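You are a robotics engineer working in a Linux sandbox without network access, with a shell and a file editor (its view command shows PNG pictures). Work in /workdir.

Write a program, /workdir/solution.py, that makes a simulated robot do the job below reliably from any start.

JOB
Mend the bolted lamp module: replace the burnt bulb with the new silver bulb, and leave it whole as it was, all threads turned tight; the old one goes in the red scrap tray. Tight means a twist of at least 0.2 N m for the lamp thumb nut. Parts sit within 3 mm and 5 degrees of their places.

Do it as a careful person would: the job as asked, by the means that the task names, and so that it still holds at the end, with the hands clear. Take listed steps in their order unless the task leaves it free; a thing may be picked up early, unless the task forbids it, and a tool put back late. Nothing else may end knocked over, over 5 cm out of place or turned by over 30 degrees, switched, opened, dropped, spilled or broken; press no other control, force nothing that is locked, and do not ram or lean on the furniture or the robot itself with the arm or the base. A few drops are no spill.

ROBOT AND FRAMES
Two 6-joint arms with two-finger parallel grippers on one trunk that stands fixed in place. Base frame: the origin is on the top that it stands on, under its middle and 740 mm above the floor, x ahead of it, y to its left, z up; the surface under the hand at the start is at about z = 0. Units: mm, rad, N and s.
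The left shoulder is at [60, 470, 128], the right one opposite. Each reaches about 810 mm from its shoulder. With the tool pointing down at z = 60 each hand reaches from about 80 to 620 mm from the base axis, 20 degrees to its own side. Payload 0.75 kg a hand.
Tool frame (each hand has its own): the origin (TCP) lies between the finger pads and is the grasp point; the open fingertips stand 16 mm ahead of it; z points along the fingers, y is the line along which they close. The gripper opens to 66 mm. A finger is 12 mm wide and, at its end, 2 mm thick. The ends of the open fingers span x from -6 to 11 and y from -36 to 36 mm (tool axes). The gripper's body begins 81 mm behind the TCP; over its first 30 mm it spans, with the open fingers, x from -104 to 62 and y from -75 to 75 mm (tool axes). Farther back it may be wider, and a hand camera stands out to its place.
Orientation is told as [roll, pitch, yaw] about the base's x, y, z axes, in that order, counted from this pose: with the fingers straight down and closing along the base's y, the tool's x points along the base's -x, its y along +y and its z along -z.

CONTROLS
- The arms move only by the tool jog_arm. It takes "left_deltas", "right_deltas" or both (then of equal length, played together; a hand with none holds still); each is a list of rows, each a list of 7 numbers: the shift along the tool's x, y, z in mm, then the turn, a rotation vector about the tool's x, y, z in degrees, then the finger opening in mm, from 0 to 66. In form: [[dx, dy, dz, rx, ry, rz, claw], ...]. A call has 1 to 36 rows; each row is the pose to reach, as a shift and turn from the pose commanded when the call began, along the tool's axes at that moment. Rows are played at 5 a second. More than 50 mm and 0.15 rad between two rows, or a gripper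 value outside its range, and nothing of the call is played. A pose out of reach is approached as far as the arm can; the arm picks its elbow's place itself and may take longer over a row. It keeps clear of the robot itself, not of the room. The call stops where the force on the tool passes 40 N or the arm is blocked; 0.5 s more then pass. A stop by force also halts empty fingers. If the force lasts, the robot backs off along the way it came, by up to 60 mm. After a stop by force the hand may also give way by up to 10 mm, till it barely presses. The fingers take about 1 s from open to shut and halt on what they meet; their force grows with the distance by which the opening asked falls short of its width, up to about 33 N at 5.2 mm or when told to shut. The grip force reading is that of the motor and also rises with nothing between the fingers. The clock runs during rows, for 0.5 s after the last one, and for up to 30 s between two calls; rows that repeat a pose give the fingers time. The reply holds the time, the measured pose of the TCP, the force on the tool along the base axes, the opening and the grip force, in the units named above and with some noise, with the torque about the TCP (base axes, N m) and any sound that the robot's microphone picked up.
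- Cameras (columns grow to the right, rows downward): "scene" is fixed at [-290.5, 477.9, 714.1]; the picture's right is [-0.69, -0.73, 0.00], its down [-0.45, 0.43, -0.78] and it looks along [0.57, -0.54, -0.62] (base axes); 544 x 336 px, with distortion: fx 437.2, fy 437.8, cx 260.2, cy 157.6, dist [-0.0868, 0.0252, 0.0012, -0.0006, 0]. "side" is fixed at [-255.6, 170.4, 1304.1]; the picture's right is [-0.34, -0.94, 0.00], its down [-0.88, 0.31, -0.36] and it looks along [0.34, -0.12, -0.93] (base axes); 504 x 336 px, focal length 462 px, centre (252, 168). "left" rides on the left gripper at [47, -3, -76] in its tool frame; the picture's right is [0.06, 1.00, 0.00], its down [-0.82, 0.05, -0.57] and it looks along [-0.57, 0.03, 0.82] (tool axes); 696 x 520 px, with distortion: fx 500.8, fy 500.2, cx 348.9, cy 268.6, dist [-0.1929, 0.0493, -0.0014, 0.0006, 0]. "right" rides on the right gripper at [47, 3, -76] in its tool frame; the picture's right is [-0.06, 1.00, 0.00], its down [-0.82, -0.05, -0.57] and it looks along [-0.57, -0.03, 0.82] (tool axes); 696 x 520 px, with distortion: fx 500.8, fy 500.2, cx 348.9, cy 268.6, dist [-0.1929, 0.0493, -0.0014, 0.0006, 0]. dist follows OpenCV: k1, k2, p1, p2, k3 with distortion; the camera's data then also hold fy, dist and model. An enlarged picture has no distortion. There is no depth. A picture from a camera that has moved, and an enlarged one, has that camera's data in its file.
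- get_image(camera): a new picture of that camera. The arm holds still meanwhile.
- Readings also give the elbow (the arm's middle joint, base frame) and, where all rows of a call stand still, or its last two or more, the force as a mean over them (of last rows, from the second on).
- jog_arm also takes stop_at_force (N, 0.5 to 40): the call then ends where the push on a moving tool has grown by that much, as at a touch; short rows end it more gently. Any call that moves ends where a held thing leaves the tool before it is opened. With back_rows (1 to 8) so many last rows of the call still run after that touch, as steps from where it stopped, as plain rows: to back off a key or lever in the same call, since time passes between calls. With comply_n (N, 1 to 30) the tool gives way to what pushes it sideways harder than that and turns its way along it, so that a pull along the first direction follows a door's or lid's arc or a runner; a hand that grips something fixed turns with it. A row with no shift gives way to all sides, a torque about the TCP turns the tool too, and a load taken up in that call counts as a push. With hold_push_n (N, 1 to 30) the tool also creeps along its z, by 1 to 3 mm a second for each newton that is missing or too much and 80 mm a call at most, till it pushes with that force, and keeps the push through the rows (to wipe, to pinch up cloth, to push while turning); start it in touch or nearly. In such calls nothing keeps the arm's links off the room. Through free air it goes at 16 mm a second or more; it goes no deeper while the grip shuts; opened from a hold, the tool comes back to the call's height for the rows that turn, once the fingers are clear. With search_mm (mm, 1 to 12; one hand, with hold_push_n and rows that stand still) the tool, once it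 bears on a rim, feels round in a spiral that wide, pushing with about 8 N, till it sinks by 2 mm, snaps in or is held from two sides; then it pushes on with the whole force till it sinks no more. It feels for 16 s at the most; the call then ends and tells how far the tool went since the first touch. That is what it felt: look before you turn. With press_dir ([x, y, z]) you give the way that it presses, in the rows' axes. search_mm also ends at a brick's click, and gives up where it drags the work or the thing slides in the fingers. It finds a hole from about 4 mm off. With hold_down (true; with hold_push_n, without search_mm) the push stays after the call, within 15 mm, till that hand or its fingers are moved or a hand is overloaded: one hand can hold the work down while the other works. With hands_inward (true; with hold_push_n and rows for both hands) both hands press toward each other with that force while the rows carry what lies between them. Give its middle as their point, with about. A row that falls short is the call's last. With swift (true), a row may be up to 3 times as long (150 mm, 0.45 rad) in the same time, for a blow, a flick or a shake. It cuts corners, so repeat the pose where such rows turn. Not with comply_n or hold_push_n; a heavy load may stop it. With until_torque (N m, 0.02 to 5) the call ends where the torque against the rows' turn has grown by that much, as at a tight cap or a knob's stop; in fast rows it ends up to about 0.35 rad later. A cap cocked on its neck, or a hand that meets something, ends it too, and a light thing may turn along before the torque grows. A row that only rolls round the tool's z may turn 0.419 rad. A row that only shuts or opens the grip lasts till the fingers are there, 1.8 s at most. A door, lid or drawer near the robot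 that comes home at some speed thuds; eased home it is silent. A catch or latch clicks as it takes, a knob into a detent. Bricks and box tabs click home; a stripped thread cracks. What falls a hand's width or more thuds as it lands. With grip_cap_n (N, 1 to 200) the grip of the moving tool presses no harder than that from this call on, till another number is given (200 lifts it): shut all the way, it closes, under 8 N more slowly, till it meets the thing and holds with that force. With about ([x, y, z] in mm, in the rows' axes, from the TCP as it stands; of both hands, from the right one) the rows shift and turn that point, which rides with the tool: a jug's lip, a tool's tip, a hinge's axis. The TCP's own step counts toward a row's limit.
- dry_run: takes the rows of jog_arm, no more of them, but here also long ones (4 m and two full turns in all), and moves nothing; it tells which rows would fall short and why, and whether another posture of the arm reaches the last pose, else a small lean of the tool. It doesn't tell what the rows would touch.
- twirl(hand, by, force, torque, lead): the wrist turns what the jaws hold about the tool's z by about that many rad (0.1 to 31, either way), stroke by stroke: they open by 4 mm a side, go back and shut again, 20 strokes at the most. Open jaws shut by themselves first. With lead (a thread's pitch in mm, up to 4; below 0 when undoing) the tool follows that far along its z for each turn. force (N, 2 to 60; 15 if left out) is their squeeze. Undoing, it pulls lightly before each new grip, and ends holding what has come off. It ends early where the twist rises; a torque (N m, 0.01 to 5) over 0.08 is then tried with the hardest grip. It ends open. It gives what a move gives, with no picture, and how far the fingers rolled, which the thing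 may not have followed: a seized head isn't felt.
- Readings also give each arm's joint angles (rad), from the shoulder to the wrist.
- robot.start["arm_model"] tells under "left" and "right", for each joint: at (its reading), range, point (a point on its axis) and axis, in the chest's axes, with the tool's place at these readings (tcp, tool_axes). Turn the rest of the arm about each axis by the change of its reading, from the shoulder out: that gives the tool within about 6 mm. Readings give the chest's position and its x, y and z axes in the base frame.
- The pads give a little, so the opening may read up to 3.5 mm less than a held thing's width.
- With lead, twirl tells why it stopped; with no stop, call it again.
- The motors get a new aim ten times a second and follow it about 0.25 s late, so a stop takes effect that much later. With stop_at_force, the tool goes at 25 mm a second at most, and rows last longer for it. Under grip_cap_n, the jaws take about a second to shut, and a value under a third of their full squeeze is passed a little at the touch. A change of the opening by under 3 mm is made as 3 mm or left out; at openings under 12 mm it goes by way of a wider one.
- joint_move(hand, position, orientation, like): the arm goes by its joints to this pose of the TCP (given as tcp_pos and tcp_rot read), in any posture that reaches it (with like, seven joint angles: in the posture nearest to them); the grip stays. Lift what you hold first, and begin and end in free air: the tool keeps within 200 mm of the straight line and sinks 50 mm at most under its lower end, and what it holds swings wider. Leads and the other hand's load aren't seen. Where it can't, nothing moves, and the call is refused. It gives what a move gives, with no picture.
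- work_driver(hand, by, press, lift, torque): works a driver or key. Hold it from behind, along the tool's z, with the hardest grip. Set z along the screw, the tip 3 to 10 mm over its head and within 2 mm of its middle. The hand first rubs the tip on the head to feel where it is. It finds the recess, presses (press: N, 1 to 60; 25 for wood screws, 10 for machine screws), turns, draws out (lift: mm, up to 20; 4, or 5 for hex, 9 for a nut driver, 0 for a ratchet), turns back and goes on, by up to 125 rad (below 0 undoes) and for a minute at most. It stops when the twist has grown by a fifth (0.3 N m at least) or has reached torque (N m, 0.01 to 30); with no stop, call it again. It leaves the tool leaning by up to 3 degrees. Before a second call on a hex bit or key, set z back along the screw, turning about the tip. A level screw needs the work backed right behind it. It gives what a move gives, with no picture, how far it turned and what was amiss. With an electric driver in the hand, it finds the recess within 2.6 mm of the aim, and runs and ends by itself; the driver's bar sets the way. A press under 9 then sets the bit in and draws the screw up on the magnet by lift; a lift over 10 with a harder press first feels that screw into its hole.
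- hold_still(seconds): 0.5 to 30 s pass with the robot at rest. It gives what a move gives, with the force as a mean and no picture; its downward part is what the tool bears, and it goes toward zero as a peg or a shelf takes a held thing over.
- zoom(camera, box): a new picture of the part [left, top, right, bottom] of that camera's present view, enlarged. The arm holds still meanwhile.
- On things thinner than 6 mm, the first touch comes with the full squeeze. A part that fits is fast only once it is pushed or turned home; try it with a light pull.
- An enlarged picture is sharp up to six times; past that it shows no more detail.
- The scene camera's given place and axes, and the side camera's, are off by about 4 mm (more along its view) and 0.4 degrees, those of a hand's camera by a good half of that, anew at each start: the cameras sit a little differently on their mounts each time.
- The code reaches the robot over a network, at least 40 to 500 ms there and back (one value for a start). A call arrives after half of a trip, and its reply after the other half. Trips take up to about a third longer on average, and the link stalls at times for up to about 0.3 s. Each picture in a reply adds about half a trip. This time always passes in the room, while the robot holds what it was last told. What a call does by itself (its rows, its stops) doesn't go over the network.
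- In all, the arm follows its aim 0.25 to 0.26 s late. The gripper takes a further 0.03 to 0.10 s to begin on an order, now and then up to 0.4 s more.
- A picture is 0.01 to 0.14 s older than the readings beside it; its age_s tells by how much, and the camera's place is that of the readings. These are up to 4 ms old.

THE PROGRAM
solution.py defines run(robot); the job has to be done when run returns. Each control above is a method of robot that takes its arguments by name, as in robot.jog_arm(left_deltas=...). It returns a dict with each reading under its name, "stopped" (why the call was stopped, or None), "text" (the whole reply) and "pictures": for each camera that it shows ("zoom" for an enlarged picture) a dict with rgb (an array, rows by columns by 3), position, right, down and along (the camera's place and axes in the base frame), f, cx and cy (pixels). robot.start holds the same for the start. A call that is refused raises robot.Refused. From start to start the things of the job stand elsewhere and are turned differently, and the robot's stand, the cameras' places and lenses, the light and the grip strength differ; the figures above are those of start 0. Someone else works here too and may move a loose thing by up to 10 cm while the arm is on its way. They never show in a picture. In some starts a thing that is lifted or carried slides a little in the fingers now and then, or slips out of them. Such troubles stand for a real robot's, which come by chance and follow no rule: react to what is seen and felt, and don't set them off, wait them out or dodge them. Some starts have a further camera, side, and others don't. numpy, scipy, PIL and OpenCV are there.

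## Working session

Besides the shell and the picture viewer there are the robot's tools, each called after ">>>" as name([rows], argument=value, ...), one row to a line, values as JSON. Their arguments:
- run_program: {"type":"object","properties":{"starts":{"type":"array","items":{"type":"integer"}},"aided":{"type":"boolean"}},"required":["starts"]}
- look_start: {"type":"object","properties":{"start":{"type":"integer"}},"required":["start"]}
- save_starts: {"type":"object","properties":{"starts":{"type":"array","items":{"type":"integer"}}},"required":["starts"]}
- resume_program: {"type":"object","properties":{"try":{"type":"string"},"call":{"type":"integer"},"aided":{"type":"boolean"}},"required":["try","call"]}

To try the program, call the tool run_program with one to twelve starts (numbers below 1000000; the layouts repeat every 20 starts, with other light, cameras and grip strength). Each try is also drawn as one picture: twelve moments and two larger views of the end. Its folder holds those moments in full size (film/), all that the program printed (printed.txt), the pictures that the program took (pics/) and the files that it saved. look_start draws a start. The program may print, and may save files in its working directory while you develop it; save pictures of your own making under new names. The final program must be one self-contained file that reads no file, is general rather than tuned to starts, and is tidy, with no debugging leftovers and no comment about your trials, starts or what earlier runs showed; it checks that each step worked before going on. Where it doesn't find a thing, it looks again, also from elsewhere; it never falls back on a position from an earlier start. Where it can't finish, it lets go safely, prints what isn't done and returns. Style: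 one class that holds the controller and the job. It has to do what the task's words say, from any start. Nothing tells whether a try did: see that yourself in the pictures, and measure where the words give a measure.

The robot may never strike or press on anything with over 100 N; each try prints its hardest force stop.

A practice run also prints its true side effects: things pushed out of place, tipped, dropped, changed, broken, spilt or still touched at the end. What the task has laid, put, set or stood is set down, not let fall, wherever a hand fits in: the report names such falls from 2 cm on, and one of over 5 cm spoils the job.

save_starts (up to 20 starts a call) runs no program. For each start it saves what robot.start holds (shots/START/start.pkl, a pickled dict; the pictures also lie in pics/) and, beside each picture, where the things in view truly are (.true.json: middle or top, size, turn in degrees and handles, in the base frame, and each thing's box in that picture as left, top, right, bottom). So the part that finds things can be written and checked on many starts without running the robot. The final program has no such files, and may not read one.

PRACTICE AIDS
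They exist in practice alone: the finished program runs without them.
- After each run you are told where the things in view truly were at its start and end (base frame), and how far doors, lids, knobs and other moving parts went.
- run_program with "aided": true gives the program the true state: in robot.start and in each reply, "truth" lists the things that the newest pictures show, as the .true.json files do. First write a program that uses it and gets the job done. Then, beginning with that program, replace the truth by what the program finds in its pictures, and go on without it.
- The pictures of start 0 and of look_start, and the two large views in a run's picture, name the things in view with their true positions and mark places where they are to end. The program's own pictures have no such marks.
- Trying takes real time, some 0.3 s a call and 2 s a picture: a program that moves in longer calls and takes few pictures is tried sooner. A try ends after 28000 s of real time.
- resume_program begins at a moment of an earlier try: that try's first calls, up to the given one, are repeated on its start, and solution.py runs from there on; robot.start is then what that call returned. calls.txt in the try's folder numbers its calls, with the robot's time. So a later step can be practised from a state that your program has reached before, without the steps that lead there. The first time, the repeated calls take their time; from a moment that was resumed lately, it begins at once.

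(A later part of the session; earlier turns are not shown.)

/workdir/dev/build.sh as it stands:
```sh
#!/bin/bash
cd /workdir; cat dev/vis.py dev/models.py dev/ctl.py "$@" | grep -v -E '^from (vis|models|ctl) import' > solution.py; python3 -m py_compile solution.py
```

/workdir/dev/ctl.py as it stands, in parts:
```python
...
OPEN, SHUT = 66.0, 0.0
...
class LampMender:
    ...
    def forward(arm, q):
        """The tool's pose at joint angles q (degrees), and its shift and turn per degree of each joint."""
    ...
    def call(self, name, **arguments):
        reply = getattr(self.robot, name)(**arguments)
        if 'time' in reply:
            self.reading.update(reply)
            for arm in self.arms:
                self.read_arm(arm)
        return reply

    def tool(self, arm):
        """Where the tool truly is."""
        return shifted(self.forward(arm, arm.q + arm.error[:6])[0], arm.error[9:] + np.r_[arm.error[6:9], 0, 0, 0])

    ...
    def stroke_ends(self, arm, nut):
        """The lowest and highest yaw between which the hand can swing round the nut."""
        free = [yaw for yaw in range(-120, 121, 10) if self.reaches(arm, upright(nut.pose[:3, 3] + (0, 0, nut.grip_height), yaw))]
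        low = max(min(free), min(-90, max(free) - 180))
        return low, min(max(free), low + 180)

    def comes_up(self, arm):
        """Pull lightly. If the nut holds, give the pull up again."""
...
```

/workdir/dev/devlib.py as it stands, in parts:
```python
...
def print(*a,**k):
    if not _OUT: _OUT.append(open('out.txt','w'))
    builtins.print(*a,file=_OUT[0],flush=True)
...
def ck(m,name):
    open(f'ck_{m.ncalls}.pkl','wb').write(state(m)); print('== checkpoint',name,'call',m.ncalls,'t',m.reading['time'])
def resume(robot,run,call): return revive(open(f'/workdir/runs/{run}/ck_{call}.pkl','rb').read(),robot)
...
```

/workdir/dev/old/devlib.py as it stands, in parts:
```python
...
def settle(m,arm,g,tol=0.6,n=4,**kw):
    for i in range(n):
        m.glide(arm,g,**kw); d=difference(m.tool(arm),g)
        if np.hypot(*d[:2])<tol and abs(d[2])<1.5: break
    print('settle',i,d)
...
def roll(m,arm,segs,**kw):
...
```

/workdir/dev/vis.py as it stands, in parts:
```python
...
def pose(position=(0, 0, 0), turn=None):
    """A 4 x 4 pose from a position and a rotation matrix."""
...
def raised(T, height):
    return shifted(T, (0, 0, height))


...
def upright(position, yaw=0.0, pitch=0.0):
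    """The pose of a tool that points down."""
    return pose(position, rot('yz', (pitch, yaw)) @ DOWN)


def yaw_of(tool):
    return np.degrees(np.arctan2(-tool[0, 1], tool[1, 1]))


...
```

```bash
cd /workdir; cat runs/015*/out.txt | cut -c1-190
```

```text
  [0] spot r90 0.76 [252.69  58.35  -1.41   2.02  -1.4    3.78] 5.7s
  [1] module 0.76/1367 [ 0.36 10.17  3.25 -1.9   1.45  0.26]
  [2] module 0.61/493 [-0.62 -0.26  0.08  0.59  0.49  0.03]
  [3] module 0.58/330 [ 1.54 -0.05  0.24  0.13 -0.19 -0.18]
  [4] module 0.58/409 [-0.14 -0.13 -0.66 -0.08  0.06  0.07]
  [4] spot r92 0.35 [456.9  221.12   1.19   0.05   0.14   5.05] 1.2s
  [4] spot r35 0.84 [184.96 213.95  -0.3   -0.09   0.09 -46.36] 1.3s
  [5] module 0.63/79 no
  [5] spot r92 0.29 [458.39 308.57  -2.33   1.7    0.4   11.45] 1.3s
  [5] spot r35 0.73 [187.15 213.32   0.29  -0.63  -0.06  43.84] 1.3s
  [6] module 0.63/1803 [ 3.72 12.93 -0.09  2.26  0.87  5.17]
  [7] module 0.62/423 [ 0.2   0.27  0.47 -0.28 -0.02  0.06]
  [8] module 0.62/401 [-0.04  0.64 -0.01 -0.11  0.18 -0.01]
  [9] module 0.64/372 [ 0.11 -0.57  0.01 -0.29 -0.21  0.07]
  [9] spot r92 0.31 [467.28  97.33   0.66   0.18  -0.     4.95] 1.3s
  [9] spot r35 0.65 [185.22 215.54  -1.33   0.16   0.32 -46.33] 1.0s
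  [10] module 0.56/64 no
  [10] spot r92 0.81 [ 288.53 -228.84   -0.29    0.12    0.39    3.75] 1.1s
  [10] spot r35 0.43 [460.56 -29.73  -1.16  -0.56  -0.43   5.99] 0.4s
  [11] module 0.00/0 no
  [11] spot r92 0.82 [ 287.19 -229.74   -1.57    0.32    0.05    3.89] 6.1s
  [11] spot r35 0.00 None 0.1s
module [ 252.69   58.35   -0.     -0.     -0.   -176.19]
new bulb [184.96 213.95  -0.     0.     0.   -46.36] 0.8429780739229169
scrap tray [ 287.19 -229.74   -0.      0.      0.      3.89] 0.8157979362624954
[ -3.9   -0.42   0.28   1.72   0.37  -3.64 -18.82  -1.76  -0.42   0.01  -0.01  -0.02  -0.     0.     0.  ]
[ 2.74 -0.11  0.09  1.6  -1.47 -2.22 27.76 -0.87 -0.55  0.01 -0.    0.   -0.   -0.    0.  ]
== checkpoint put_aside thumb nut call 26 t 61.9
 pick right thumb nut [255.48  16.44  67.7 ]
  [12] module 0.58/329 [-0.18  0.42 -0.08  0.14 -0.11 -0.03]
  [12] locate thumb nut True 0.80/133 [ 0.08  0.07  0.25 -0.18  0.01 -0.  ] mine [255.6  16.6  79. ] yaw -176 lean 0.2 true [250.0, 8.0, 79.0] -90.0 0
  [13] module 0.51/164 [-0.09 -0.    0.07  0.03  0.03  0.  ]
  [13] locate thumb nut True 0.74/131 [-0.2  -0.05 -0.03 -0.16  0.18 -0.  ] mine [255.4  16.5  78.9] yaw -176 lean 0.4 true [250.0, 8.0, 79.0] -90.0 0
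  touch [ 0.01  0.08  6.83  0.07 -0.06 -0.22] [-0.2, -3.1, -9.7]
  touch [-0.04 -0.01  6.77  0.09 -0.06 -0.28] [-1.6, -5.7, -8.1]
  touch [ 0.01  0.13  6.88  0.01 -0.12 -0.2 ] [0.4, 1.5, -4.0]
  touch [ 0.05  0.1   6.8   0.06  0.01 -0.27] [-1.1, -1.9, -8.2]
  touch [ 0.57  0.4  -0.3  -0.02 -0.15 -0.11] [-3.8, -9.5, -4.7]
  touch [ 0.82  0.38 -0.14 -0.07 -0.1  -0.04] [3.5, 6.1, 1.5]
  [14] hold 0.60/107 wide 0.60/107 [ 0.44  0.07  0.33  0.11  0.16 -0.  ] mine [254.1  15.4 107.8] yaw -176 lean 0.5 true [248.0, 7.0, 108.0] 75.0 0
  [14] module 0.69/202 [-0.23  0.21  0.    0.08  0.03 -0.  ]
 set_down [156. -12.   0.]
  [15] hold 0.76/106 wide 0.76/106 [-0.25 -0.07  0.18  0.16 -0.46 -0.  ] mine [155.9 -12.4  22.4] yaw 105 lean 0.5 true [148.0, -15.0, 22.0] -3.0 1
  [15] module 0.70/209 [-0.17 -0.3  -0.2   0.   -0.1   0.03]
  touch [ 1.57  0.18 -0.92 -0.21 -0.24 -0.05] [0.8, 6.4, 0.0]
  [16] module 0.69/305 [ 0.01 -0.11 -0.02  0.08 -0.07 -0.02]
  [16] locate thumb nut True 0.81/132 [ 0.27 -0.17 -0.42  0.08 -0.02  0.  ] mine [154.6 -12.3  10.6] yaw 105 lean 0.1 true [147.0, -14.0, 11.0] -4.0 0
== checkpoint put_aside thumb nut call 77 t 185.0
 pick left thumb nut [249.9  100.26  67.7 ]
  [17] module 0.55/385 [-0.32 -0.19  0.2   0.1   0.09 -0.16]
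  [17] locate thumb nut True 0.79/132 [-0.1   0.22  0.36 -0.02  0.06  0.  ] mine [249.8 100.5  79.1] yaw -176 lean 0.1 true [250.0, 92.0, 79.0] -90.0 0
  [18] module 0.46/251 [ 0.06 -0.46 -0.05 -0.02  0.13 -0.07]
  [18] locate thumb nut True 0.62/132 [ 0.38  0.06 -0.36  0.26  0.2  -0.  ] mine [250.2 100.5  78.7] yaw -176 lean 0.4 true [250.0, 92.0, 79.0] -90.0 0
  touch [-0.03 -0.51  5.32 -0.31 -0.14  0.09] [1.1, 0.5, -11.4]
  touch [ 0.16 -0.41  5.31 -0.28 -0.14  0.3 ] [-3.9, 8.0, -17.9]
  touch [ 0.23 -0.49  5.33 -0.2  -0.2  -0.03] [-4.4, 6.9, -18.6]
  touch [ 0.08 -0.16  0.26 -0.12 -0.09  0.13] [0.4, 0.0, -2.3]
  touch [ 0.3  -0.12 -0.05 -0.19 -0.12 -0.  ] [-0.6, -0.4, -2.3]
  [19] hold 0.60/98 wide 0.61/98 [-0.29  0.19  0.11 -0.11  0.67 -0.  ] mine [249.9 101.3 107.9] yaw -176 lean 0.6 true [250.0, 93.0, 108.0] -72.0 0
  [19] module 0.74/141 [-0.47 -0.13  0.28 -0.02 -0.14 -0.07]
 set_down [156.  60.   0.]
  [20] hold 0.72/98 wide 0.73/98 [-0.    0.02 -0.09 -0.09 -0.18  0.  ] mine [155.7  61.1  22. ] yaw 75 lean 0.3 true [153.0, 57.0, 23.0] 179.0 0
  [20] module 0.65/131 [-0.36 -1.5   0.24 -0.03 -0.15 -0.11]
  touch [-0.11 -0.29 -0.6  -0.24 -0.15  0.16] [1.3, -4.4, 0.9]
  [21] module 0.67/309 [-0.08  0.18  0.31 -0.02 -0.1  -0.08]
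  [21] locate thumb nut True 0.77/132 [-0.23 -0.68 -0.46 -0.02 -0.08  0.  ] mine [155.8  59.7  10.5] yaw 75 lean 0.1 true [153.0, 58.0, 11.0] 179.0 0
== checkpoint put_aside heat shield call 125 t 292.8
 pick left heat shield [252.69  58.35  65.  ]
  [22] module 0.75/276 [-0.27 -0.28 -0.09  0.03  0.17  0.  ]
  [22] locate heat shield True 0.76/412 [ 0.09 -0.14 -0.4  -0.17 -0.02 -0.04] mine [252.8  58.2  72.1] yaw -176 lean 0.2 true [250.0, 50.0, 73.0] -90.0 0
  [23] module 0.79/148 [-0.25 -0.15  0.39 -0.04  0.11  0.01]
  [23] locate heat shield True 0.66/392 [-0.02  0.01  0.13 -0.13  0.08  0.01] mine [252.8  58.3  72.2] yaw -176 lean 0.3 true [250.0, 50.0, 73.0] -90.0 0
  touch [-0.52  1.1   1.66 -0.12 -0.02  0.05] [5.1, -12.1, 0.8]
  [24] hold 0.67/431 wide 0.67/431 [-0.02  0.03 -0.23  0.09  0.09  0.  ] mine [252.9  57.1 103.1] yaw -176 lean 0.2 true [250.0, 49.0, 103.0] -90.0 0
  [24] module 0.87/29 no
 set_down [372.  60.   0.]
  [25] hold 0.65/431 wide 0.65/431 [ 0.02  0.01 -0.02  0.03  0.01 -0.  ] mine [371.2  61.   18.3] yaw -180 lean 0.2 true [368.0, 45.0, 18.0] -94.0 0
  [25] module 0.73/47 no
  touch [ 0.38  0.23 -1.5   0.14 -0.11 -0.14] [-7.3, 9.4, -2.1]
  [26] module 0.61/147 [-0.48  0.41 -0.25  0.07  0.13 -0.01]
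  [26] locate heat shield True 0.76/404 [-0.83  0.35 -0.07  0.01 -0.07 -0.16] mine [370.7  60.1   7.4] yaw 180 lean 0.1 true [368.0, 44.0, 8.0] -94.0 0
== checkpoint put_aside spacer sleeve call 138 t 315.1
 pick left spacer sleeve [255.48  16.44  33.  ]
  [27] module 0.57/389 [ 0.24 -0.12  0.29 -0.1  -0.12  0.07]
  [27] locate spacer sleeve True 0.89/98 [ 0.55  0.09 -1.5  -0.05 -0.09  0.  ] mine [256.   16.6  47.5] yaw -176 lean 0.1 true [250.0, 8.0, 49.0] -90.0 0
  [28] module 0.61/194 [-0.44 -0.35  0.15 -0.03  0.06 -0.06]
  [28] locate spacer sleeve True 0.83/99 [-0.52  0.04  1.23  0.04  0.05  0.  ] mine [255.5  16.6  48.7] yaw -176 lean 0.0 true [250.0, 8.0, 49.0] -90.0 0
  touch [-0.16  0.14 -2.33  0.21  0.15  0.23] [-2.0, 6.0, -2.3]
  [29] hold 0.78/108 wide 0.78/108 [ 0.04  0.12 -0.61 -0.19 -0.15 -0.  ] mine [255.6  17.  115.9] yaw -176 lean 0.3 true [251.0, 9.0, 116.0] -91.0 0
  [29] module 0.69/368 [ 0.43  0.28 -0.14  0.02 -0.01 -0.01]
 set_down [156. 120.   0.]
  [30] hold 0.73/108 wide 0.73/108 [ 0.02  0.01 -0.02 -0.02  0.04 -0.  ] mine [155.6 120.3  28.9] yaw 165 lean 0.2 true [156.0, 118.0, 30.0] -110.0 0
  [30] module 0.59/113 [-0.35 -0.66 -0.11 -0.01  0.01 -0.11]
  touch [-0.81  0.6  -0.19  0.05 -0.01  0.08] [0.7, -3.3, -0.7]
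  [31] module 0.52/276 [ 0.15  0.02  0.22 -0.04 -0.04 -0.02]
  [31] locate spacer sleeve True 0.74/169 [-0.62  0.08 -0.79  0.07  0.06 -0.  ] mine [156.2 119.4  15.2] yaw 165 lean 0.1 true [158.0, 117.0, 16.0] -110.0 0
== checkpoint put_aside spacer sleeve call 152 t 340.4
 pick left spacer sleeve [249.9  100.26  33.  ]
  [32] module 0.55/488 [-0.06  0.05 -0.23  0.01  0.15 -0.02]
  [32] locate spacer sleeve True 0.80/97 [ 0.33 -0.38 -0.88 -0.08 -0.06  0.  ] mine [250.2  99.9  48.1] yaw -176 lean 0.1 true [250.0, 92.0, 49.0] -90.0 0
  [33] module 0.54/316 [-0.49 -0.27  0.23 -0.03  0.1  -0.08]
  [33] locate spacer sleeve True 0.83/99 [ 0.01  0.13  0.56 -0.03 -0.12  0.  ] mine [250.2 100.   48.7] yaw -176 lean 0.2 true [250.0, 92.0, 49.0] -90.0 0
  touch [ 0.47 -0.17  0.03 -0.1  -0.02  0.2 ] [1.4, 0.3, -2.0]
  [34] hold 0.82/110 wide 0.82/110 [ 0.26  0.01 -0.15  0.04  0.23 -0.  ] mine [249.8 100.7 113.1] yaw -176 lean 0.1 true [250.0, 93.0, 113.0] -90.0 0
  [34] module 0.59/465 [ 0.24  0.07 -0.27  0.05  0.02  0.05]
 set_down [252. 180.   0.]
  [35] hold 0.73/110 wide 0.73/110 [-0.03  0.03  0.09 -0.01  0.04 -0.  ] mine [251.3 180.6  27.5] yaw -150 lean 0.1 true [256.0, 172.0, 28.0] -64.0 0
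  [35] module 0.53/150 [-0.92 -0.31  0.08 -0.    0.04 -0.09]
  touch [ 0.39  0.72 -0.86  0.1  -0.23  0.18] [3.6, -6.0, 3.5]
  [36] module 0.50/340 [ 0.29  0.07 -0.06 -0.02  0.03 -0.04]
  [36] locate spacer sleeve True 0.75/167 [ 0.05 -0.   -0.6  -0.01  0.07  0.  ] mine [251.5 179.2  15.4] yaw -150 lean 0.1 true [257.0, 171.0, 16.0] -64.0 0
== checkpoint put_aside bulb clamp call 166 t 363.7
 pick left bulb clamp [252.69  58.35  30.  ]
  [37] module 0.70/485 [ 0.2   0.01 -0.08  0.02  0.18  0.04]
  [37] locate bulb clamp True 0.73/324 [ 0.14 -0.48 -1.2  -0.44  0.01  0.06] mine [252.8  57.9  37.3] yaw -176 lean 0.4 true [250.0, 50.0, 39.0] -90.0 0
  [38] module 0.78/234 [-0.76 -0.47  0.07 -0.06  0.13 -0.03]
  [38] locate bulb clamp True 0.58/316 [-0.11  0.36  0.84  0.19 -0.08  0.02] mine [252.7  58.3  38.1] yaw -176 lean 0.3 true [250.0, 50.0, 39.0] -90.0 0
  touch [ 0.08  0.91  2.88  0.03 -0.08  0.25] [2.9, -6.9, -0.1]
  [39] hold 0.61/381 wide 0.61/381 [-0.51  0.03 -0.21  0.13  0.14 -0.15] mine [252.2  56.8 102.8] yaw -176 lean 0.2 true [250.0, 50.0, 103.0] -90.0 0
  [39] module 0.87/12 no
 set_down [336. 216.   0.]
  [40] hold 0.55/386 wide 0.56/386 [-0.05  0.07  0.41  0.49 -0.38  0.29] mine [336.1 216.5  19. ] yaw 180 lean 0.5 true [343.0, 202.0, 19.0] -94.0 0
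  [40] module 0.42/176 no
  touch [-0.31 -0.   -1.01  0.17  0.13  0.13] [-3.6, 3.6, -1.7]
  [41] module 0.58/521 [-0.76  0.1  -0.36  0.11  0.07 -0.03]
  [41] locate bulb clamp True 0.67/353 [-1.31 -0.02 -1.33 -0.43 -0.14  0.12] mine [335.  216.    7.2] yaw 180 lean 0.5 true [343.0, 202.0, 9.0] -94.0 0
== checkpoint scrap burnt bulb call 179 t 387.8
 pick left burnt bulb [252.69  58.35  24.  ]
  [42] module 0.57/621 [ 0.15  0.08  0.09 -0.07 -0.02 -0.  ]
  [42] locate burnt bulb True 0.61/147 [ 0.33 -0.16 -0.27 -0.04 -0.04  0.  ] mine [253.   58.2  51.7] yaw -176 lean 0.1 true [250.0, 50.0, 52.0] -90.0 0
  [43] module 0.54/479 [-0.43 -0.2   0.33 -0.03 -0.02 -0.13]
  [43] locate burnt bulb True 0.62/154 [-0.06  0.04  0.37 -0.02 -0.19 -0.  ] mine [252.8  58.3  52.1] yaw -176 lean 0.2 true [250.0, 50.0, 52.0] -90.0 0
  touch [-0.96 -0.28  1.34 -0.18 -0.01 -0.19] [5.7, -10.8, 3.0]
  [44] hold 0.67/184 wide 0.67/184 [ 0.14  0.24 -0.37 -0.28  0.12 -0.16] mine [253.6  58.2 124. ] yaw -176 lean 0.5 true [251.0, 50.0, 124.0] -90.0 0
  [44] module 0.67/562 [ 0.45  0.13 -0.18 -0.05  0.05  0.04]
 set_down [120. -72.   0.]
  [45] hold 0.74/195 wide 0.74/195 [-0.    0.06 -0.04 -0.05 -0.    0.06] mine [121.2 -72.   37. ] yaw 180 lean 0.3 true [110.0, -71.0, 38.0] -94.0 0
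  [45] module 0.00/0 no
  touch [ 0.27 -0.33  0.01 -0.19  0.05 -0.05] [0.1, -3.4, -0.7]
  [46] module 0.67/72 no
  [46] locate burnt bulb True 0.75/240 [-0.42  0.04 -0.84  0.17 -0.07 -0.23] mine [119.3 -71.5  27.2] yaw 180 lean 0.2 true [108.0, -71.0, 28.0] -94.0 0
 pick right burnt bulb [119.35 -71.46  -0.84]
  [47] module 0.68/420 [ 0.13  0.01  0.19  0.17 -0.11  0.  ]
  [47] locate burnt bulb True 0.72/266 [ 0.42 -0.19  0.16 -0.13 -0.03  0.13] mine [119.7 -71.7  27.3] yaw 180 lean 0.1 true [108.0, -71.0, 28.0] -94.0 0
  [48] module 0.62/238 [-0.    0.15 -0.06 -0.04  0.02  0.  ]
  [48] locate burnt bulb True 0.76/256 [-0.33 -0.12  0.57 -0.02 -0.05  0.03] mine [119.4 -71.8  27.9] yaw 180 lean 0.2 true [108.0, -71.0, 28.0] -94.0 0
  touch [ 0.26 -1.2   0.81  0.09 -0.13  0.11] [0.5, 4.0, -2.4]
  [49] hold 0.76/181 wide 0.76/181 [ 0.06  0.07  0.16 -0.09  0.17  0.29] mine [118.9 -70.  124. ] yaw 180 lean 0.2 true [107.0, -70.0, 125.0] -94.0 0
  [49] module 0.70/113 [ 0.05  0.   -0.    0.01 -0.02  0.  ]
 set_down [ 287.19 -229.74    4.  ]
  [50] hold 0.70/182 wide 0.71/182 [ 0.01  0.01 -0.19 -0.04 -0.05 -0.01] mine [ 285.4 -228.9   44.8] yaw -176 lean 0.1 true [265.0, -238.0, 46.0] -90.0 0
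  [50] module 0.00/0 no
  touch [-0.24  0.57 -0.33  0.2  -0.28  0.24] [5.5, 5.2, 3.4]
  [51] module 0.00/0 no
  [51] locate burnt bulb True 0.71/228 [-0.32  0.07 -0.55 -0.09  0.18 -0.07] mine [ 286.9 -230.4   31.4] yaw -176 lean 0.2 true [267.0, -240.0, 32.0] -90.0 0
== checkpoint install new bulb call 210 t 450.1
 pick left new bulb [184.96 213.95  -0.  ]
  [52] module 0.73/176 [-0.01 -0.15  0.25 -0.05 -0.06 -0.05]
  [52] locate new bulb True 0.66/295 [ 0.22  0.22 -0.21  0.02 -0.31 -0.13] mine [185.  214.2  27.8] yaw -46 lean 0.3 true [193.0, 210.0, 28.0] -50.0 0
  [53] module 0.67/42 no
  [53] locate new bulb True 0.73/282 [0.28 0.42 0.12 0.06 0.02 0.07] mine [185.3 214.6  27.9] yaw -46 lean 0.3 true [193.0, 210.0, 28.0] -50.0 0
  touch [ 0.12 -0.1   0.59 -0.21 -0.09  0.12] [2.1, -5.1, 0.4]
  [54] hold 0.67/224 wide 0.66/224 [ 0.12 -0.07  0.06  0.1  -0.02  0.3 ] mine [185.2 215.5 124.3] yaw -47 lean 0.3 true [194.0, 211.0, 125.0] -50.0 0
  [54] module 0.67/266 [ 0.22 -0.06  0.18 -0.06 -0.05  0.06]
== checkpoint insert call 218 t 465.7
  [55] hold 0.66/224 wide 0.66/224 [ 0.14  0.06 -0.17 -0.06  0.05 -0.18] mine [251.1  58.6 131.3] yaw -86 lean 0.1 true [249.0, 50.0, 131.0] -90.0 0
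  [55] module 0.71/240 [ 0.23  0.1  -0.06 -0.04  0.08  0.02]
  [56] hold 0.63/226 wide 0.63/226 [-0.12  0.01  0.09 -0.01 -0.13  4.93] mine [254.   58.3  59.5] yaw -91 lean 0.1 true [251.0, 50.0, 60.0] -95.0 0
  [56] module 0.69/338 [-0.36 -0.26  0.07 -0.07  0.12 -0.08]
  settle 5 [ 0.08  0.29 -0.25  0.01 -0.02 -0.07]
  touch [-0.01 -0.55 -0.52 -0.06  0.05 -0.05] [-3.0, 6.6, -3.1]
  touch [ 0.3  -0.44 -1.23  0.18 -0.04 -0.05] [2.1, -4.7, 0.6]
  [57] hold 0.65/226 wide 0.65/226 [-0.07  0.06 -0.2  -0.1  -0.19  0.19] mine [252.4  58.7  52.4] yaw -86 lean 0.3 true [250.0, 50.0, 52.0] -90.0 0
  [57] module 0.67/427 [-0.03 -0.01 -0.04  0.02 -0.01  0.01]
  [58] module 0.71/469 [ 0.29  0.14  0.01 -0.03  0.01  0.03]
  [58] locate new bulb True 0.69/140 [-0.   -0.03 -0.35  0.18  0.15  0.  ] mine [252.4  58.6  52.1] yaw -86 lean 0.1 true [250.0, 50.0, 52.0] -90.0 0
== checkpoint install bulb clamp call 233 t 490.4
 pick left bulb clamp [335.04 215.92  -1.33]
  [59] module 0.60/717 [-0.15 -0.02 -0.31  0.1   0.1   0.01]
  [59] locate bulb clamp True 0.72/384 [ 0.18 -0.01 -0.07 -0.14 -0.02 -0.05] mine [335.2 216.    7.1] yaw 180 lean 0.6 true [343.0, 202.0, 9.0] -94.0 0
  [60] module 0.46/180 [-2.21 -0.18  0.38 -0.01  0.04 -0.28]
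  [60] locate bulb clamp True 0.56/393 [-1.61  0.55  1.78  0.33 -0.26 -0.06] mine [333.6 216.5   8.9] yaw 180 lean 0.5 true [343.0, 202.0, 9.0] -94.0 0
  touch [ 0.11  0.29  1.22 -0.03 -0.13 -0.3 ] [2.1, -2.7, -3.4]
  [61] hold 0.62/387 wide 0.62/387 [-0.43  0.13  0.23  0.4  -0.16  0.21] mine [333.9 215.8 104.1] yaw 180 lean 0.4 true [343.0, 202.0, 104.0] -94.0 0
  [61] module 0.65/304 [ 0.48  0.14 -0.26  0.1  -0.11  0.18]
== checkpoint insert call 242 t 506.8
  [62] hold 0.58/397 wide 0.58/397 [ 0.15 -0.17 -0.45 -0.03  0.31 -0.23] mine [252.4  58.1 112.5] yaw -176 lean 0.3 true [250.0, 50.0, 113.0] -90.0 0
  [62] module 0.00/0 no
  [63] hold 0.60/397 wide 0.60/397 [ 0.    0.03 -0.01 -0.17  0.06  0.07] mine [252.7  59.1  90.4] yaw -176 lean 0.3 true [250.0, 51.0, 91.0] -90.0 0
  [63] module 0.86/31 no
  settle 6 [ 0.23 -1.82  0.86 -0.41 -0.14  0.03]
  touch [-0.17 -0.13  0.84 -0.22  0.07  0.11] [2.2, -2.4, -1.4]
  touch [-0.72 -0.23 -0.62 -0.04  0.14 -0.  ] [-0.9, 3.3, -1.9]
  [64] hold 0.52/388 wide 0.53/388 [-0.2   0.12  0.71  0.97 -0.03 -0.02] mine [253.7  58.4  37.4] yaw -176 lean 0.8 true [250.0, 50.0, 39.0] -90.0 0
  [64] module 0.80/187 [-0.32 -0.34  0.24 -0.04  0.2  -0.05]
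  [65] module 0.66/435 [ 0.31  0.06 -0.17  0.01  0.05  0.02]
  [65] locate bulb clamp True 0.68/301 [-0.07 -0.07 -0.42 -0.13 -0.77 -0.04] mine [253.2  58.   37.2] yaw -176 lean 0.3 true [250.0, 50.0, 39.0] -90.0 0
== checkpoint install spacer sleeve call 258 t 534.2
 pick left spacer sleeve [251.52 179.22  -0.6 ]
  [66] module 0.47/377 [ 0.28  0.08  0.09 -0.07  0.06 -0.01]
  [66] locate spacer sleeve True 0.71/169 [ 0.06 -0.08 -0.48 -0.01  0.14 -0.  ] mine [251.6 179.1  14.9] yaw -150 lean 0.2 true [257.0, 171.0, 16.0] -64.0 0
  [67] module 0.54/129 [-0.58 -0.5  -0.09  0.02 -0.01 -0.04]
  [67] locate spacer sleeve True 0.68/168 [-0.31  0.16  1.03  0.16 -0.2  -0.  ] mine [251.3 179.3  15.9] yaw -150 lean 0.1 true [257.0, 171.0, 16.0] -64.0 0
  touch [-0.48 -0.11 -0.37  0.1   0.05  0.25] [2.6, -6.5, 1.2]
  [68] hold 0.78/109 wide 0.78/110 [-0.2  -0.04  0.12  0.3  -0.11 -0.  ] mine [251.9 179.  113.2] yaw -150 lean 0.3 true [258.0, 171.0, 114.0] -64.0 0
  [68] module 0.52/396 [ 0.59  0.27  0.13 -0.05  0.04  0.04]
== checkpoint insert call 265 t 547.6
  [69] hold 0.80/109 wide 0.80/113 [ 0.04  0.   -0.09 -0.03  0.01  0.  ] mine [250.4 100.8 120.1] yaw -131 lean 0.2 true [250.0, 92.0, 121.0] -45.0 0
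  [69] module 0.70/454 [-0.02 -0.04  0.15 -0.08  0.08  0.01]
  [70] hold 0.79/109 wide 0.79/109 [-0.02 -0.01  0.03  0.02 -0.01  0.  ] mine [249.3 100.1  99.3] yaw -131 lean 0.1 true [249.0, 92.0, 100.0] -45.0 0
  [70] module 0.62/432 [-0.03  0.01 -0.05 -0.03 -0.   -0.05]
  settle 4 [-0.18  0.13  0.42  0.15  0.03  0.04]
  touch [ 0.48 -0.29  0.04 -0.08 -0.01  0.06] [-3.5, 4.7, -4.2]
  touch [ 0.08 -0.44 -0.97  0.1  -0.03 -0.06] [-2.0, 4.3, -2.5]
  [71] hold 0.62/108 wide 0.62/108 [-0.06  0.03  0.1  -0.1  -0.09 -0.  ] mine [249.9 100.7  48.9] yaw -131 lean 0.1 true [250.0, 92.0, 49.0] -45.0 0
  [71] module 0.49/232 [-0.16 -0.11  0.   -0.03 -0.03 -0.05]
  [72] module 0.62/443 [0.2  0.3  0.03 0.03 0.06 0.06]
  [72] locate spacer sleeve True 0.81/134 [-0.09 -0.1   0.15  0.04  0.    0.  ] mine [249.6 100.5  49. ] yaw -131 lean 0.1 true [250.0, 92.0, 49.0] -45.0 0
== checkpoint install spacer sleeve call 279 t 570.5
 pick left spacer sleeve [156.18 119.44  -0.79]
  [73] module 0.59/415 [ 0.24 -0.27  0.23 -0.09 -0.03 -0.  ]
  [73] locate spacer sleeve True 0.73/169 [ 0.32 -0.03 -0.69 -0.    0.02  0.  ] mine [156.5 119.4  14.5] yaw 165 lean 0.1 true [158.0, 117.0, 16.0] -110.0 0
  [74] module 0.47/241 [-0.21 -0.47 -0.11 -0.02  0.04 -0.07]
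  [74] locate spacer sleeve True 0.73/168 [ 0.01 -0.05  0.74 -0.03 -0.07 -0.  ] mine [156.5 119.4  15.3] yaw 165 lean 0.0 true [158.0, 117.0, 16.0] -110.0 0
  touch [-0.31 -0.09  0.38 -0.03  0.02 -0.1 ] [1.9, -2.1, -1.1]
  [75] hold 0.76/107 wide 0.76/107 [-0.    0.07 -0.19 -0.06  0.04 -0.  ] mine [156.9 119.8 112.8] yaw 165 lean 0.1 true [159.0, 118.0, 114.0] -110.0 0
  [75] module 0.76/156 [ 0.12  0.11  0.14 -0.08 -0.03  0.02]
== checkpoint insert call 286 t 582.8
  [76] hold 0.80/107 wide 0.80/107 [-0.13  0.03  0.1  -0.03 -0.11  0.  ] mine [256.3  16.8 119. ] yaw -176 lean 0.2 true [251.0, 8.0, 119.0] -91.0 0
  [76] module 0.66/427 [-0.14  0.15 -0.08 -0.08 -0.01  0.07]
  [77] hold 0.79/107 wide 0.79/107 [ 0.01 -0.   -0.02  0.01  0.01  0.  ] mine [255.   16.8  98.6] yaw -176 lean 0.1 true [250.0, 8.0, 99.0] -91.0 0
  [77] module 0.60/344 [ 0.15  0.07  0.15 -0.01 -0.05 -0.01]
  settle 4 [-0.15  0.23  0.23  0.03 -0.07  0.01]
  touch [ 0.46 -0.7  -0.08 -0.15  0.13  0.07] [-3.2, 5.6, -2.5]
  touch [-0.1  -0.52 -0.74 -0.16 -0.15 -0.08] [-1.2, 4.4, -1.0]
  [78] hold 0.69/107 wide 0.69/107 [ 0.04 -0.02 -0.    0.01  0.05  0.  ] mine [255.5  17.   48.7] yaw -176 lean 0.2 true [250.0, 8.0, 49.0] -91.0 0
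  [78] module 0.56/179 [-0.32 -0.26  0.13 -0.01  0.01 -0.04]
  [79] module 0.61/379 [ 0.22  0.25 -0.08 -0.08 -0.02  0.05]
  [79] locate spacer sleeve True 0.86/106 [ 0.09 -0.03 -0.46 -0.2   0.05  0.  ] mine [255.3  16.8  48.4] yaw -176 lean 0.3 true [250.0, 8.0, 49.0] -91.0 0
== checkpoint install heat shield call 300 t 606.0
 pick left heat shield [370.75  60.08  -0.07]
  [80] module 0.64/224 [-0.15  0.14 -0.32  0.06  0.02 -0.01]
  [80] locate heat shield True 0.77/454 [-0.02  0.18  0.06  0.07  0.1  -0.01] mine [370.7  60.3   7.5] yaw 180 lean 0.1 true [368.0, 44.0, 8.0] -94.0 0
  [81] module 0.53/64 no
  [81] locate heat shield True 0.64/446 [ 0.71  0.06 -0.13 -0.25 -0.12  0.07] mine [371.4  60.3   7.4] yaw -180 lean 0.2 true [368.0, 44.0, 8.0] -94.0 0
  touch [ 0.36  0.24  4.22 -0.19 -0.16  0.2 ] [10.7, -15.0, 2.9]
  [82] hold 0.67/421 wide 0.67/422 [ 0.1   0.08 -0.47 -0.14  0.03 -0.3 ] mine [371.5  60.2 100.8] yaw 180 lean 0.1 true [369.0, 44.0, 100.0] -94.0 0
  [82] module 0.56/133 [-0.16 -0.01 -0.14 -0.01  0.07 -0.  ]
== checkpoint insert call 308 t 622.1
  [83] hold 0.69/422 wide 0.69/422 [-0.02 -0.    0.04 -0.06 -0.01  0.01] mine [254.   59.3 109. ] yaw -176 lean 0.2 true [252.0, 51.0, 110.0] -90.0 0
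  [83] module 0.88/30 no
  [84] hold 0.67/422 wide 0.67/422 [-0.   -0.   -0.   -0.01  0.01  0.  ] mine [253.   58.   90.6] yaw -176 lean 0.2 true [250.0, 50.0, 91.0] -90.0 0
  [84] module 0.80/50 no
  settle 2 [ 0.18  0.1  -0.56  0.01 -0.03  0.02]
  touch [-0.21 -0.62  0.78 -0.29  0.06  0.1 ] [-3.6, 7.8, -6.0]
  touch [-0.38 -0.29 -0.76 -0.03  0.1  -0.25] [-1.7, 4.8, -2.6]
  [85] hold 0.63/422 wide 0.63/422 [ 0.01 -0.   -0.01  0.02 -0.   -0.  ] mine [253.1  58.7  72.3] yaw -176 lean 0.1 true [250.0, 50.0, 73.0] -90.0 0
  [85] module 0.80/129 [-0.2  -0.26  0.22 -0.    0.13  0.  ]
  [86] module 0.78/231 [ 0.31  0.19 -0.14  0.08 -0.04 -0.  ]
  [86] locate heat shield True 0.72/398 [ 0.09 -0.17 -0.37 -0.21 -0.11  0.02] mine [252.9  58.3  72.1] yaw -176 lean 0.2 true [250.0, 50.0, 73.0] -90.0 0
== checkpoint install thumb nut call 320 t 640.5
 pick left thumb nut [155.82  59.72  -0.46]
  [87] module 0.68/281 [-0.   -0.27  0.33 -0.12 -0.08 -0.02]
  [87] locate thumb nut True 0.81/133 [ 0.14 -0.12 -0.13 -0.09 -0.03 -0.  ] mine [155.9  59.6  10.4] yaw 75 lean 0.2 true [153.0, 58.0, 11.0] 179.0 0
  [88] module 0.66/166 [-0.23 -0.4  -0.03 -0.08 -0.03 -0.04]
  [88] locate thumb nut True 0.63/132 [ 0.01 -0.01  0.17  0.24  0.22  0.  ] mine [156.   59.6  10.6] yaw 75 lean 0.2 true [153.0, 58.0, 11.0] 179.0 0
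  touch [ 0.04  0.58  0.69 -0.15  0.01 -0.22] [1.0, -3.3, -0.6]
  [89] hold 0.62/99 wide 0.62/99 [-0.2  -0.08 -0.22 -0.05 -0.06  0.  ] mine [155.9  58.  107.5] yaw 75 lean 0.3 true [154.0, 56.0, 108.0] -180.0 1
  [89] module 0.79/143 [ 0.06  0.15  0.33  0.01 -0.06  0.05]
== checkpoint insert call 327 t 654.0
  [90] hold 0.64/99 wide 0.65/99 [-0.01 -0.01  0.16 -0.13  0.06  0.  ] mine [249.3  99.4 114. ] yaw 79 lean 0.1 true [250.0, 91.0, 114.0] -176.0 0
  [90] module 0.57/329 [ 0.17  0.29 -0.14 -0.01  0.07 -0.09]
  [91] hold 0.69/99 wide 0.70/99 [ 0.22  0.06 -0.19 -0.15  0.25  0.  ] mine [249.8 100.6  93.8] yaw 79 lean 0.3 true [250.0, 92.0, 94.0] -176.0 1
  [91] module 0.49/267 [ 0.05 -0.06  0.03 -0.02 -0.04 -0.09]
  settle 0 [ 0.05 -0.16 -0.3  -0.28 -0.03 -0.02]
  touch [ 0.3   0.04  0.12 -0.03  0.02 -0.05] [-1.0, 1.2, -1.7]
  touch [ 0.05 -0.08 -1.18  0.    0.14 -0.01] [0.5, -0.5, -1.2]
  [92] hold 0.70/99 wide 0.71/99 [-0.02  0.05  0.22 -0.06  0.37 -0.  ] mine [250.  100.4  85. ] yaw 79 lean 0.3 true [250.0, 92.0, 85.0] -175.0 0
  [92] module 0.45/240 [-0.1  -0.01 -0.06 -0.    0.04 -0.04]
== checkpoint nut on call 334 t 664.0
```

View /workdir/runs/015_start0/film.png

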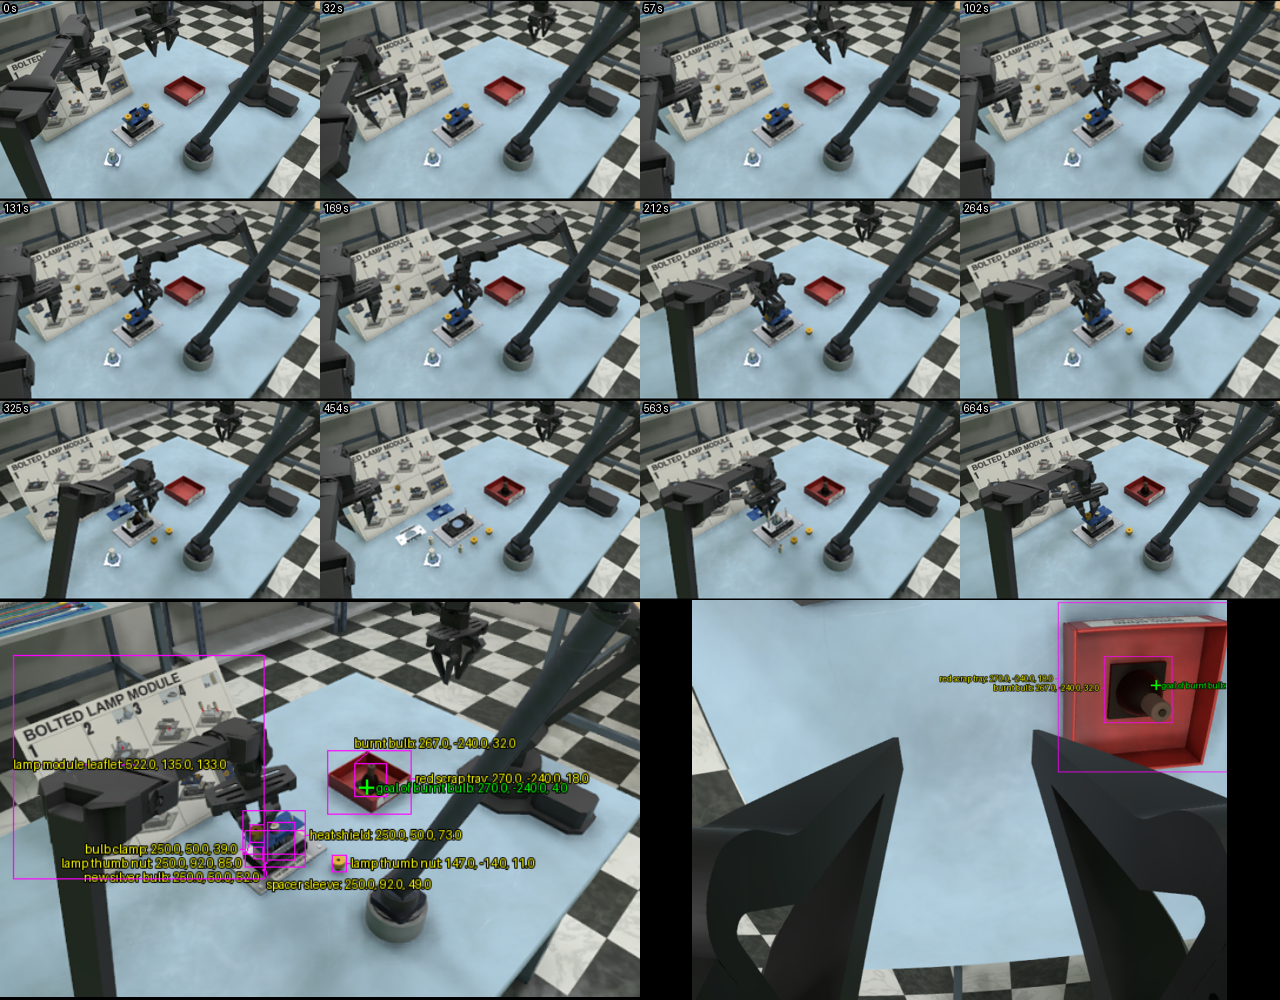

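```bash
cd /workdir/dev; cat > e13.py <<'E'
def rep(m,arm,tag,pic=False):
    r=m.reading; s=arm.side
    lag=yaw_of(m.forward(arm,arm.q)[0])-yaw_of(arm.aim)
    t=''
    if pic:
        m.call('get_image',camera='scene'); t=[(x['centre'],x['yaw'],x['tilt']) for x in m.truth if 'nut' in x['name'] and x['centre'][2]>60]
    print(tag,m.ncalls,f"t{r['time']:.0f} yaw {yaw_of(m.tool(arm)):.1f} lag {lag:.2f} pos",m.tool(arm)[:3,3],'F',r[s+'_contact_force'],'T',r[s+'_ft_torque'],'gap',arm.gap,r[s+'_grasp_force'],t)
@guarded
def run(robot):
    m=resume(robot,'015_start0',334); arm=m.arms[0]; nut=arm.held
    nut.pose=raised(m.module@nut.seat,74-67.7); arm.held=None
    low,high=m.stroke_ends(arm,nut); print(low,high)
    rep(m,arm,'start',True)
    m.roll(arm,(yaw_of(m.tool(arm))-low,SHUT,23))
    rep(m,arm,'first',True)
    for k in range(17):
        m.roll(arm,(0,nut.opening,1),(low-high,nut.opening,23))
        m.settle(arm,upright(nut.pose[:3,3]+(0,0,nut.grip_height),high),1.2,2)
        rep(m,arm,' open')
        m.roll(arm,(0,SHUT,1))
        rep(m,arm,' shut')
        if k<11:
            m.roll(arm,(high-low,SHUT,23))
        else:
            for j in range(6):
                m.roll(arm,((high-low)/6,SHUT,10)); rep(m,arm,'   part')
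        rep(m,arm,f'stroke {k}',True)
        nut.pose=raised(nut.pose,-.5*(nut.pose[2,3]>68))
        if k in(0,1): print('comes up',m.comes_up(arm))
        if k==9: ck(m,'near tight')
E
./build.sh dev/devlib.py dev/e13.py
```

```text
(no output)
```

>>> resume_program(try="015_start0", call=334, aided=true)

```text
start 0: the program ran to its end; ended at 794 s after 87 calls; force stops 3, the hardest at 52 N; side effects: none; picture: runs/016_start0/film.png
truly, at the start (base frame, mm): new silver bulb middle [193.0, 210.0, 28.0], turned -50.0 degrees; bulb clamp middle [250.0, 50.0, 39.0], turned -90.0 degrees; heat shield middle [250.0, 50.0, 72.0], turned -90.0 degrees; spacer sleeve middle [250.0, 92.0, 49.0], turned -90.0 degrees; spacer sleeve middle [250.0, 8.0, 49.0], turned -90.0 degrees; lamp thumb nut middle [250.0, 92.0, 79.0], turned -90.0 degrees; lamp thumb nut middle [250.0, 8.0, 79.0], turned -90.0 degrees; burnt bulb middle [250.0, 50.0, 52.0], turned -90.0 degrees; red scrap tray top [270.0, -240.0, 4.0], turned -90.0 degrees; lamp module leaflet middle [522.0, 135.0, 133.0], turned -89.0 degrees; red scrap tray middle [270.0, -240.0, 18.0], turned -90.0 degrees
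truly, at the end (base frame, mm): new silver bulb middle [250.0, 50.0, 52.0], turned -90.0 degrees; bulb clamp middle [250.0, 50.0, 39.0], turned -90.0 degrees; heat shield middle [250.0, 50.0, 73.0], turned -90.0 degrees; spacer sleeve middle [250.0, 92.0, 49.0], turned -45.0 degrees; spacer sleeve middle [250.0, 8.0, 50.0], turned -91.0 degrees; lamp thumb nut middle [250.0, 92.0, 79.0], turned -179.0 degrees; lamp thumb nut middle [147.0, -14.0, 11.0], turned -4.0 degrees; burnt bulb middle [267.0, -240.0, 32.0], turned -90.0 degrees; red scrap tray top [270.0, -240.0, 4.0], turned -90.0 degrees; red scrap tray middle [270.0, -240.0, 18.0], turned -90.0 degrees; lamp module leaflet middle [522.0, 135.0, 133.0], turned -89.0 degrees
EXC Trouble the hand met something
```

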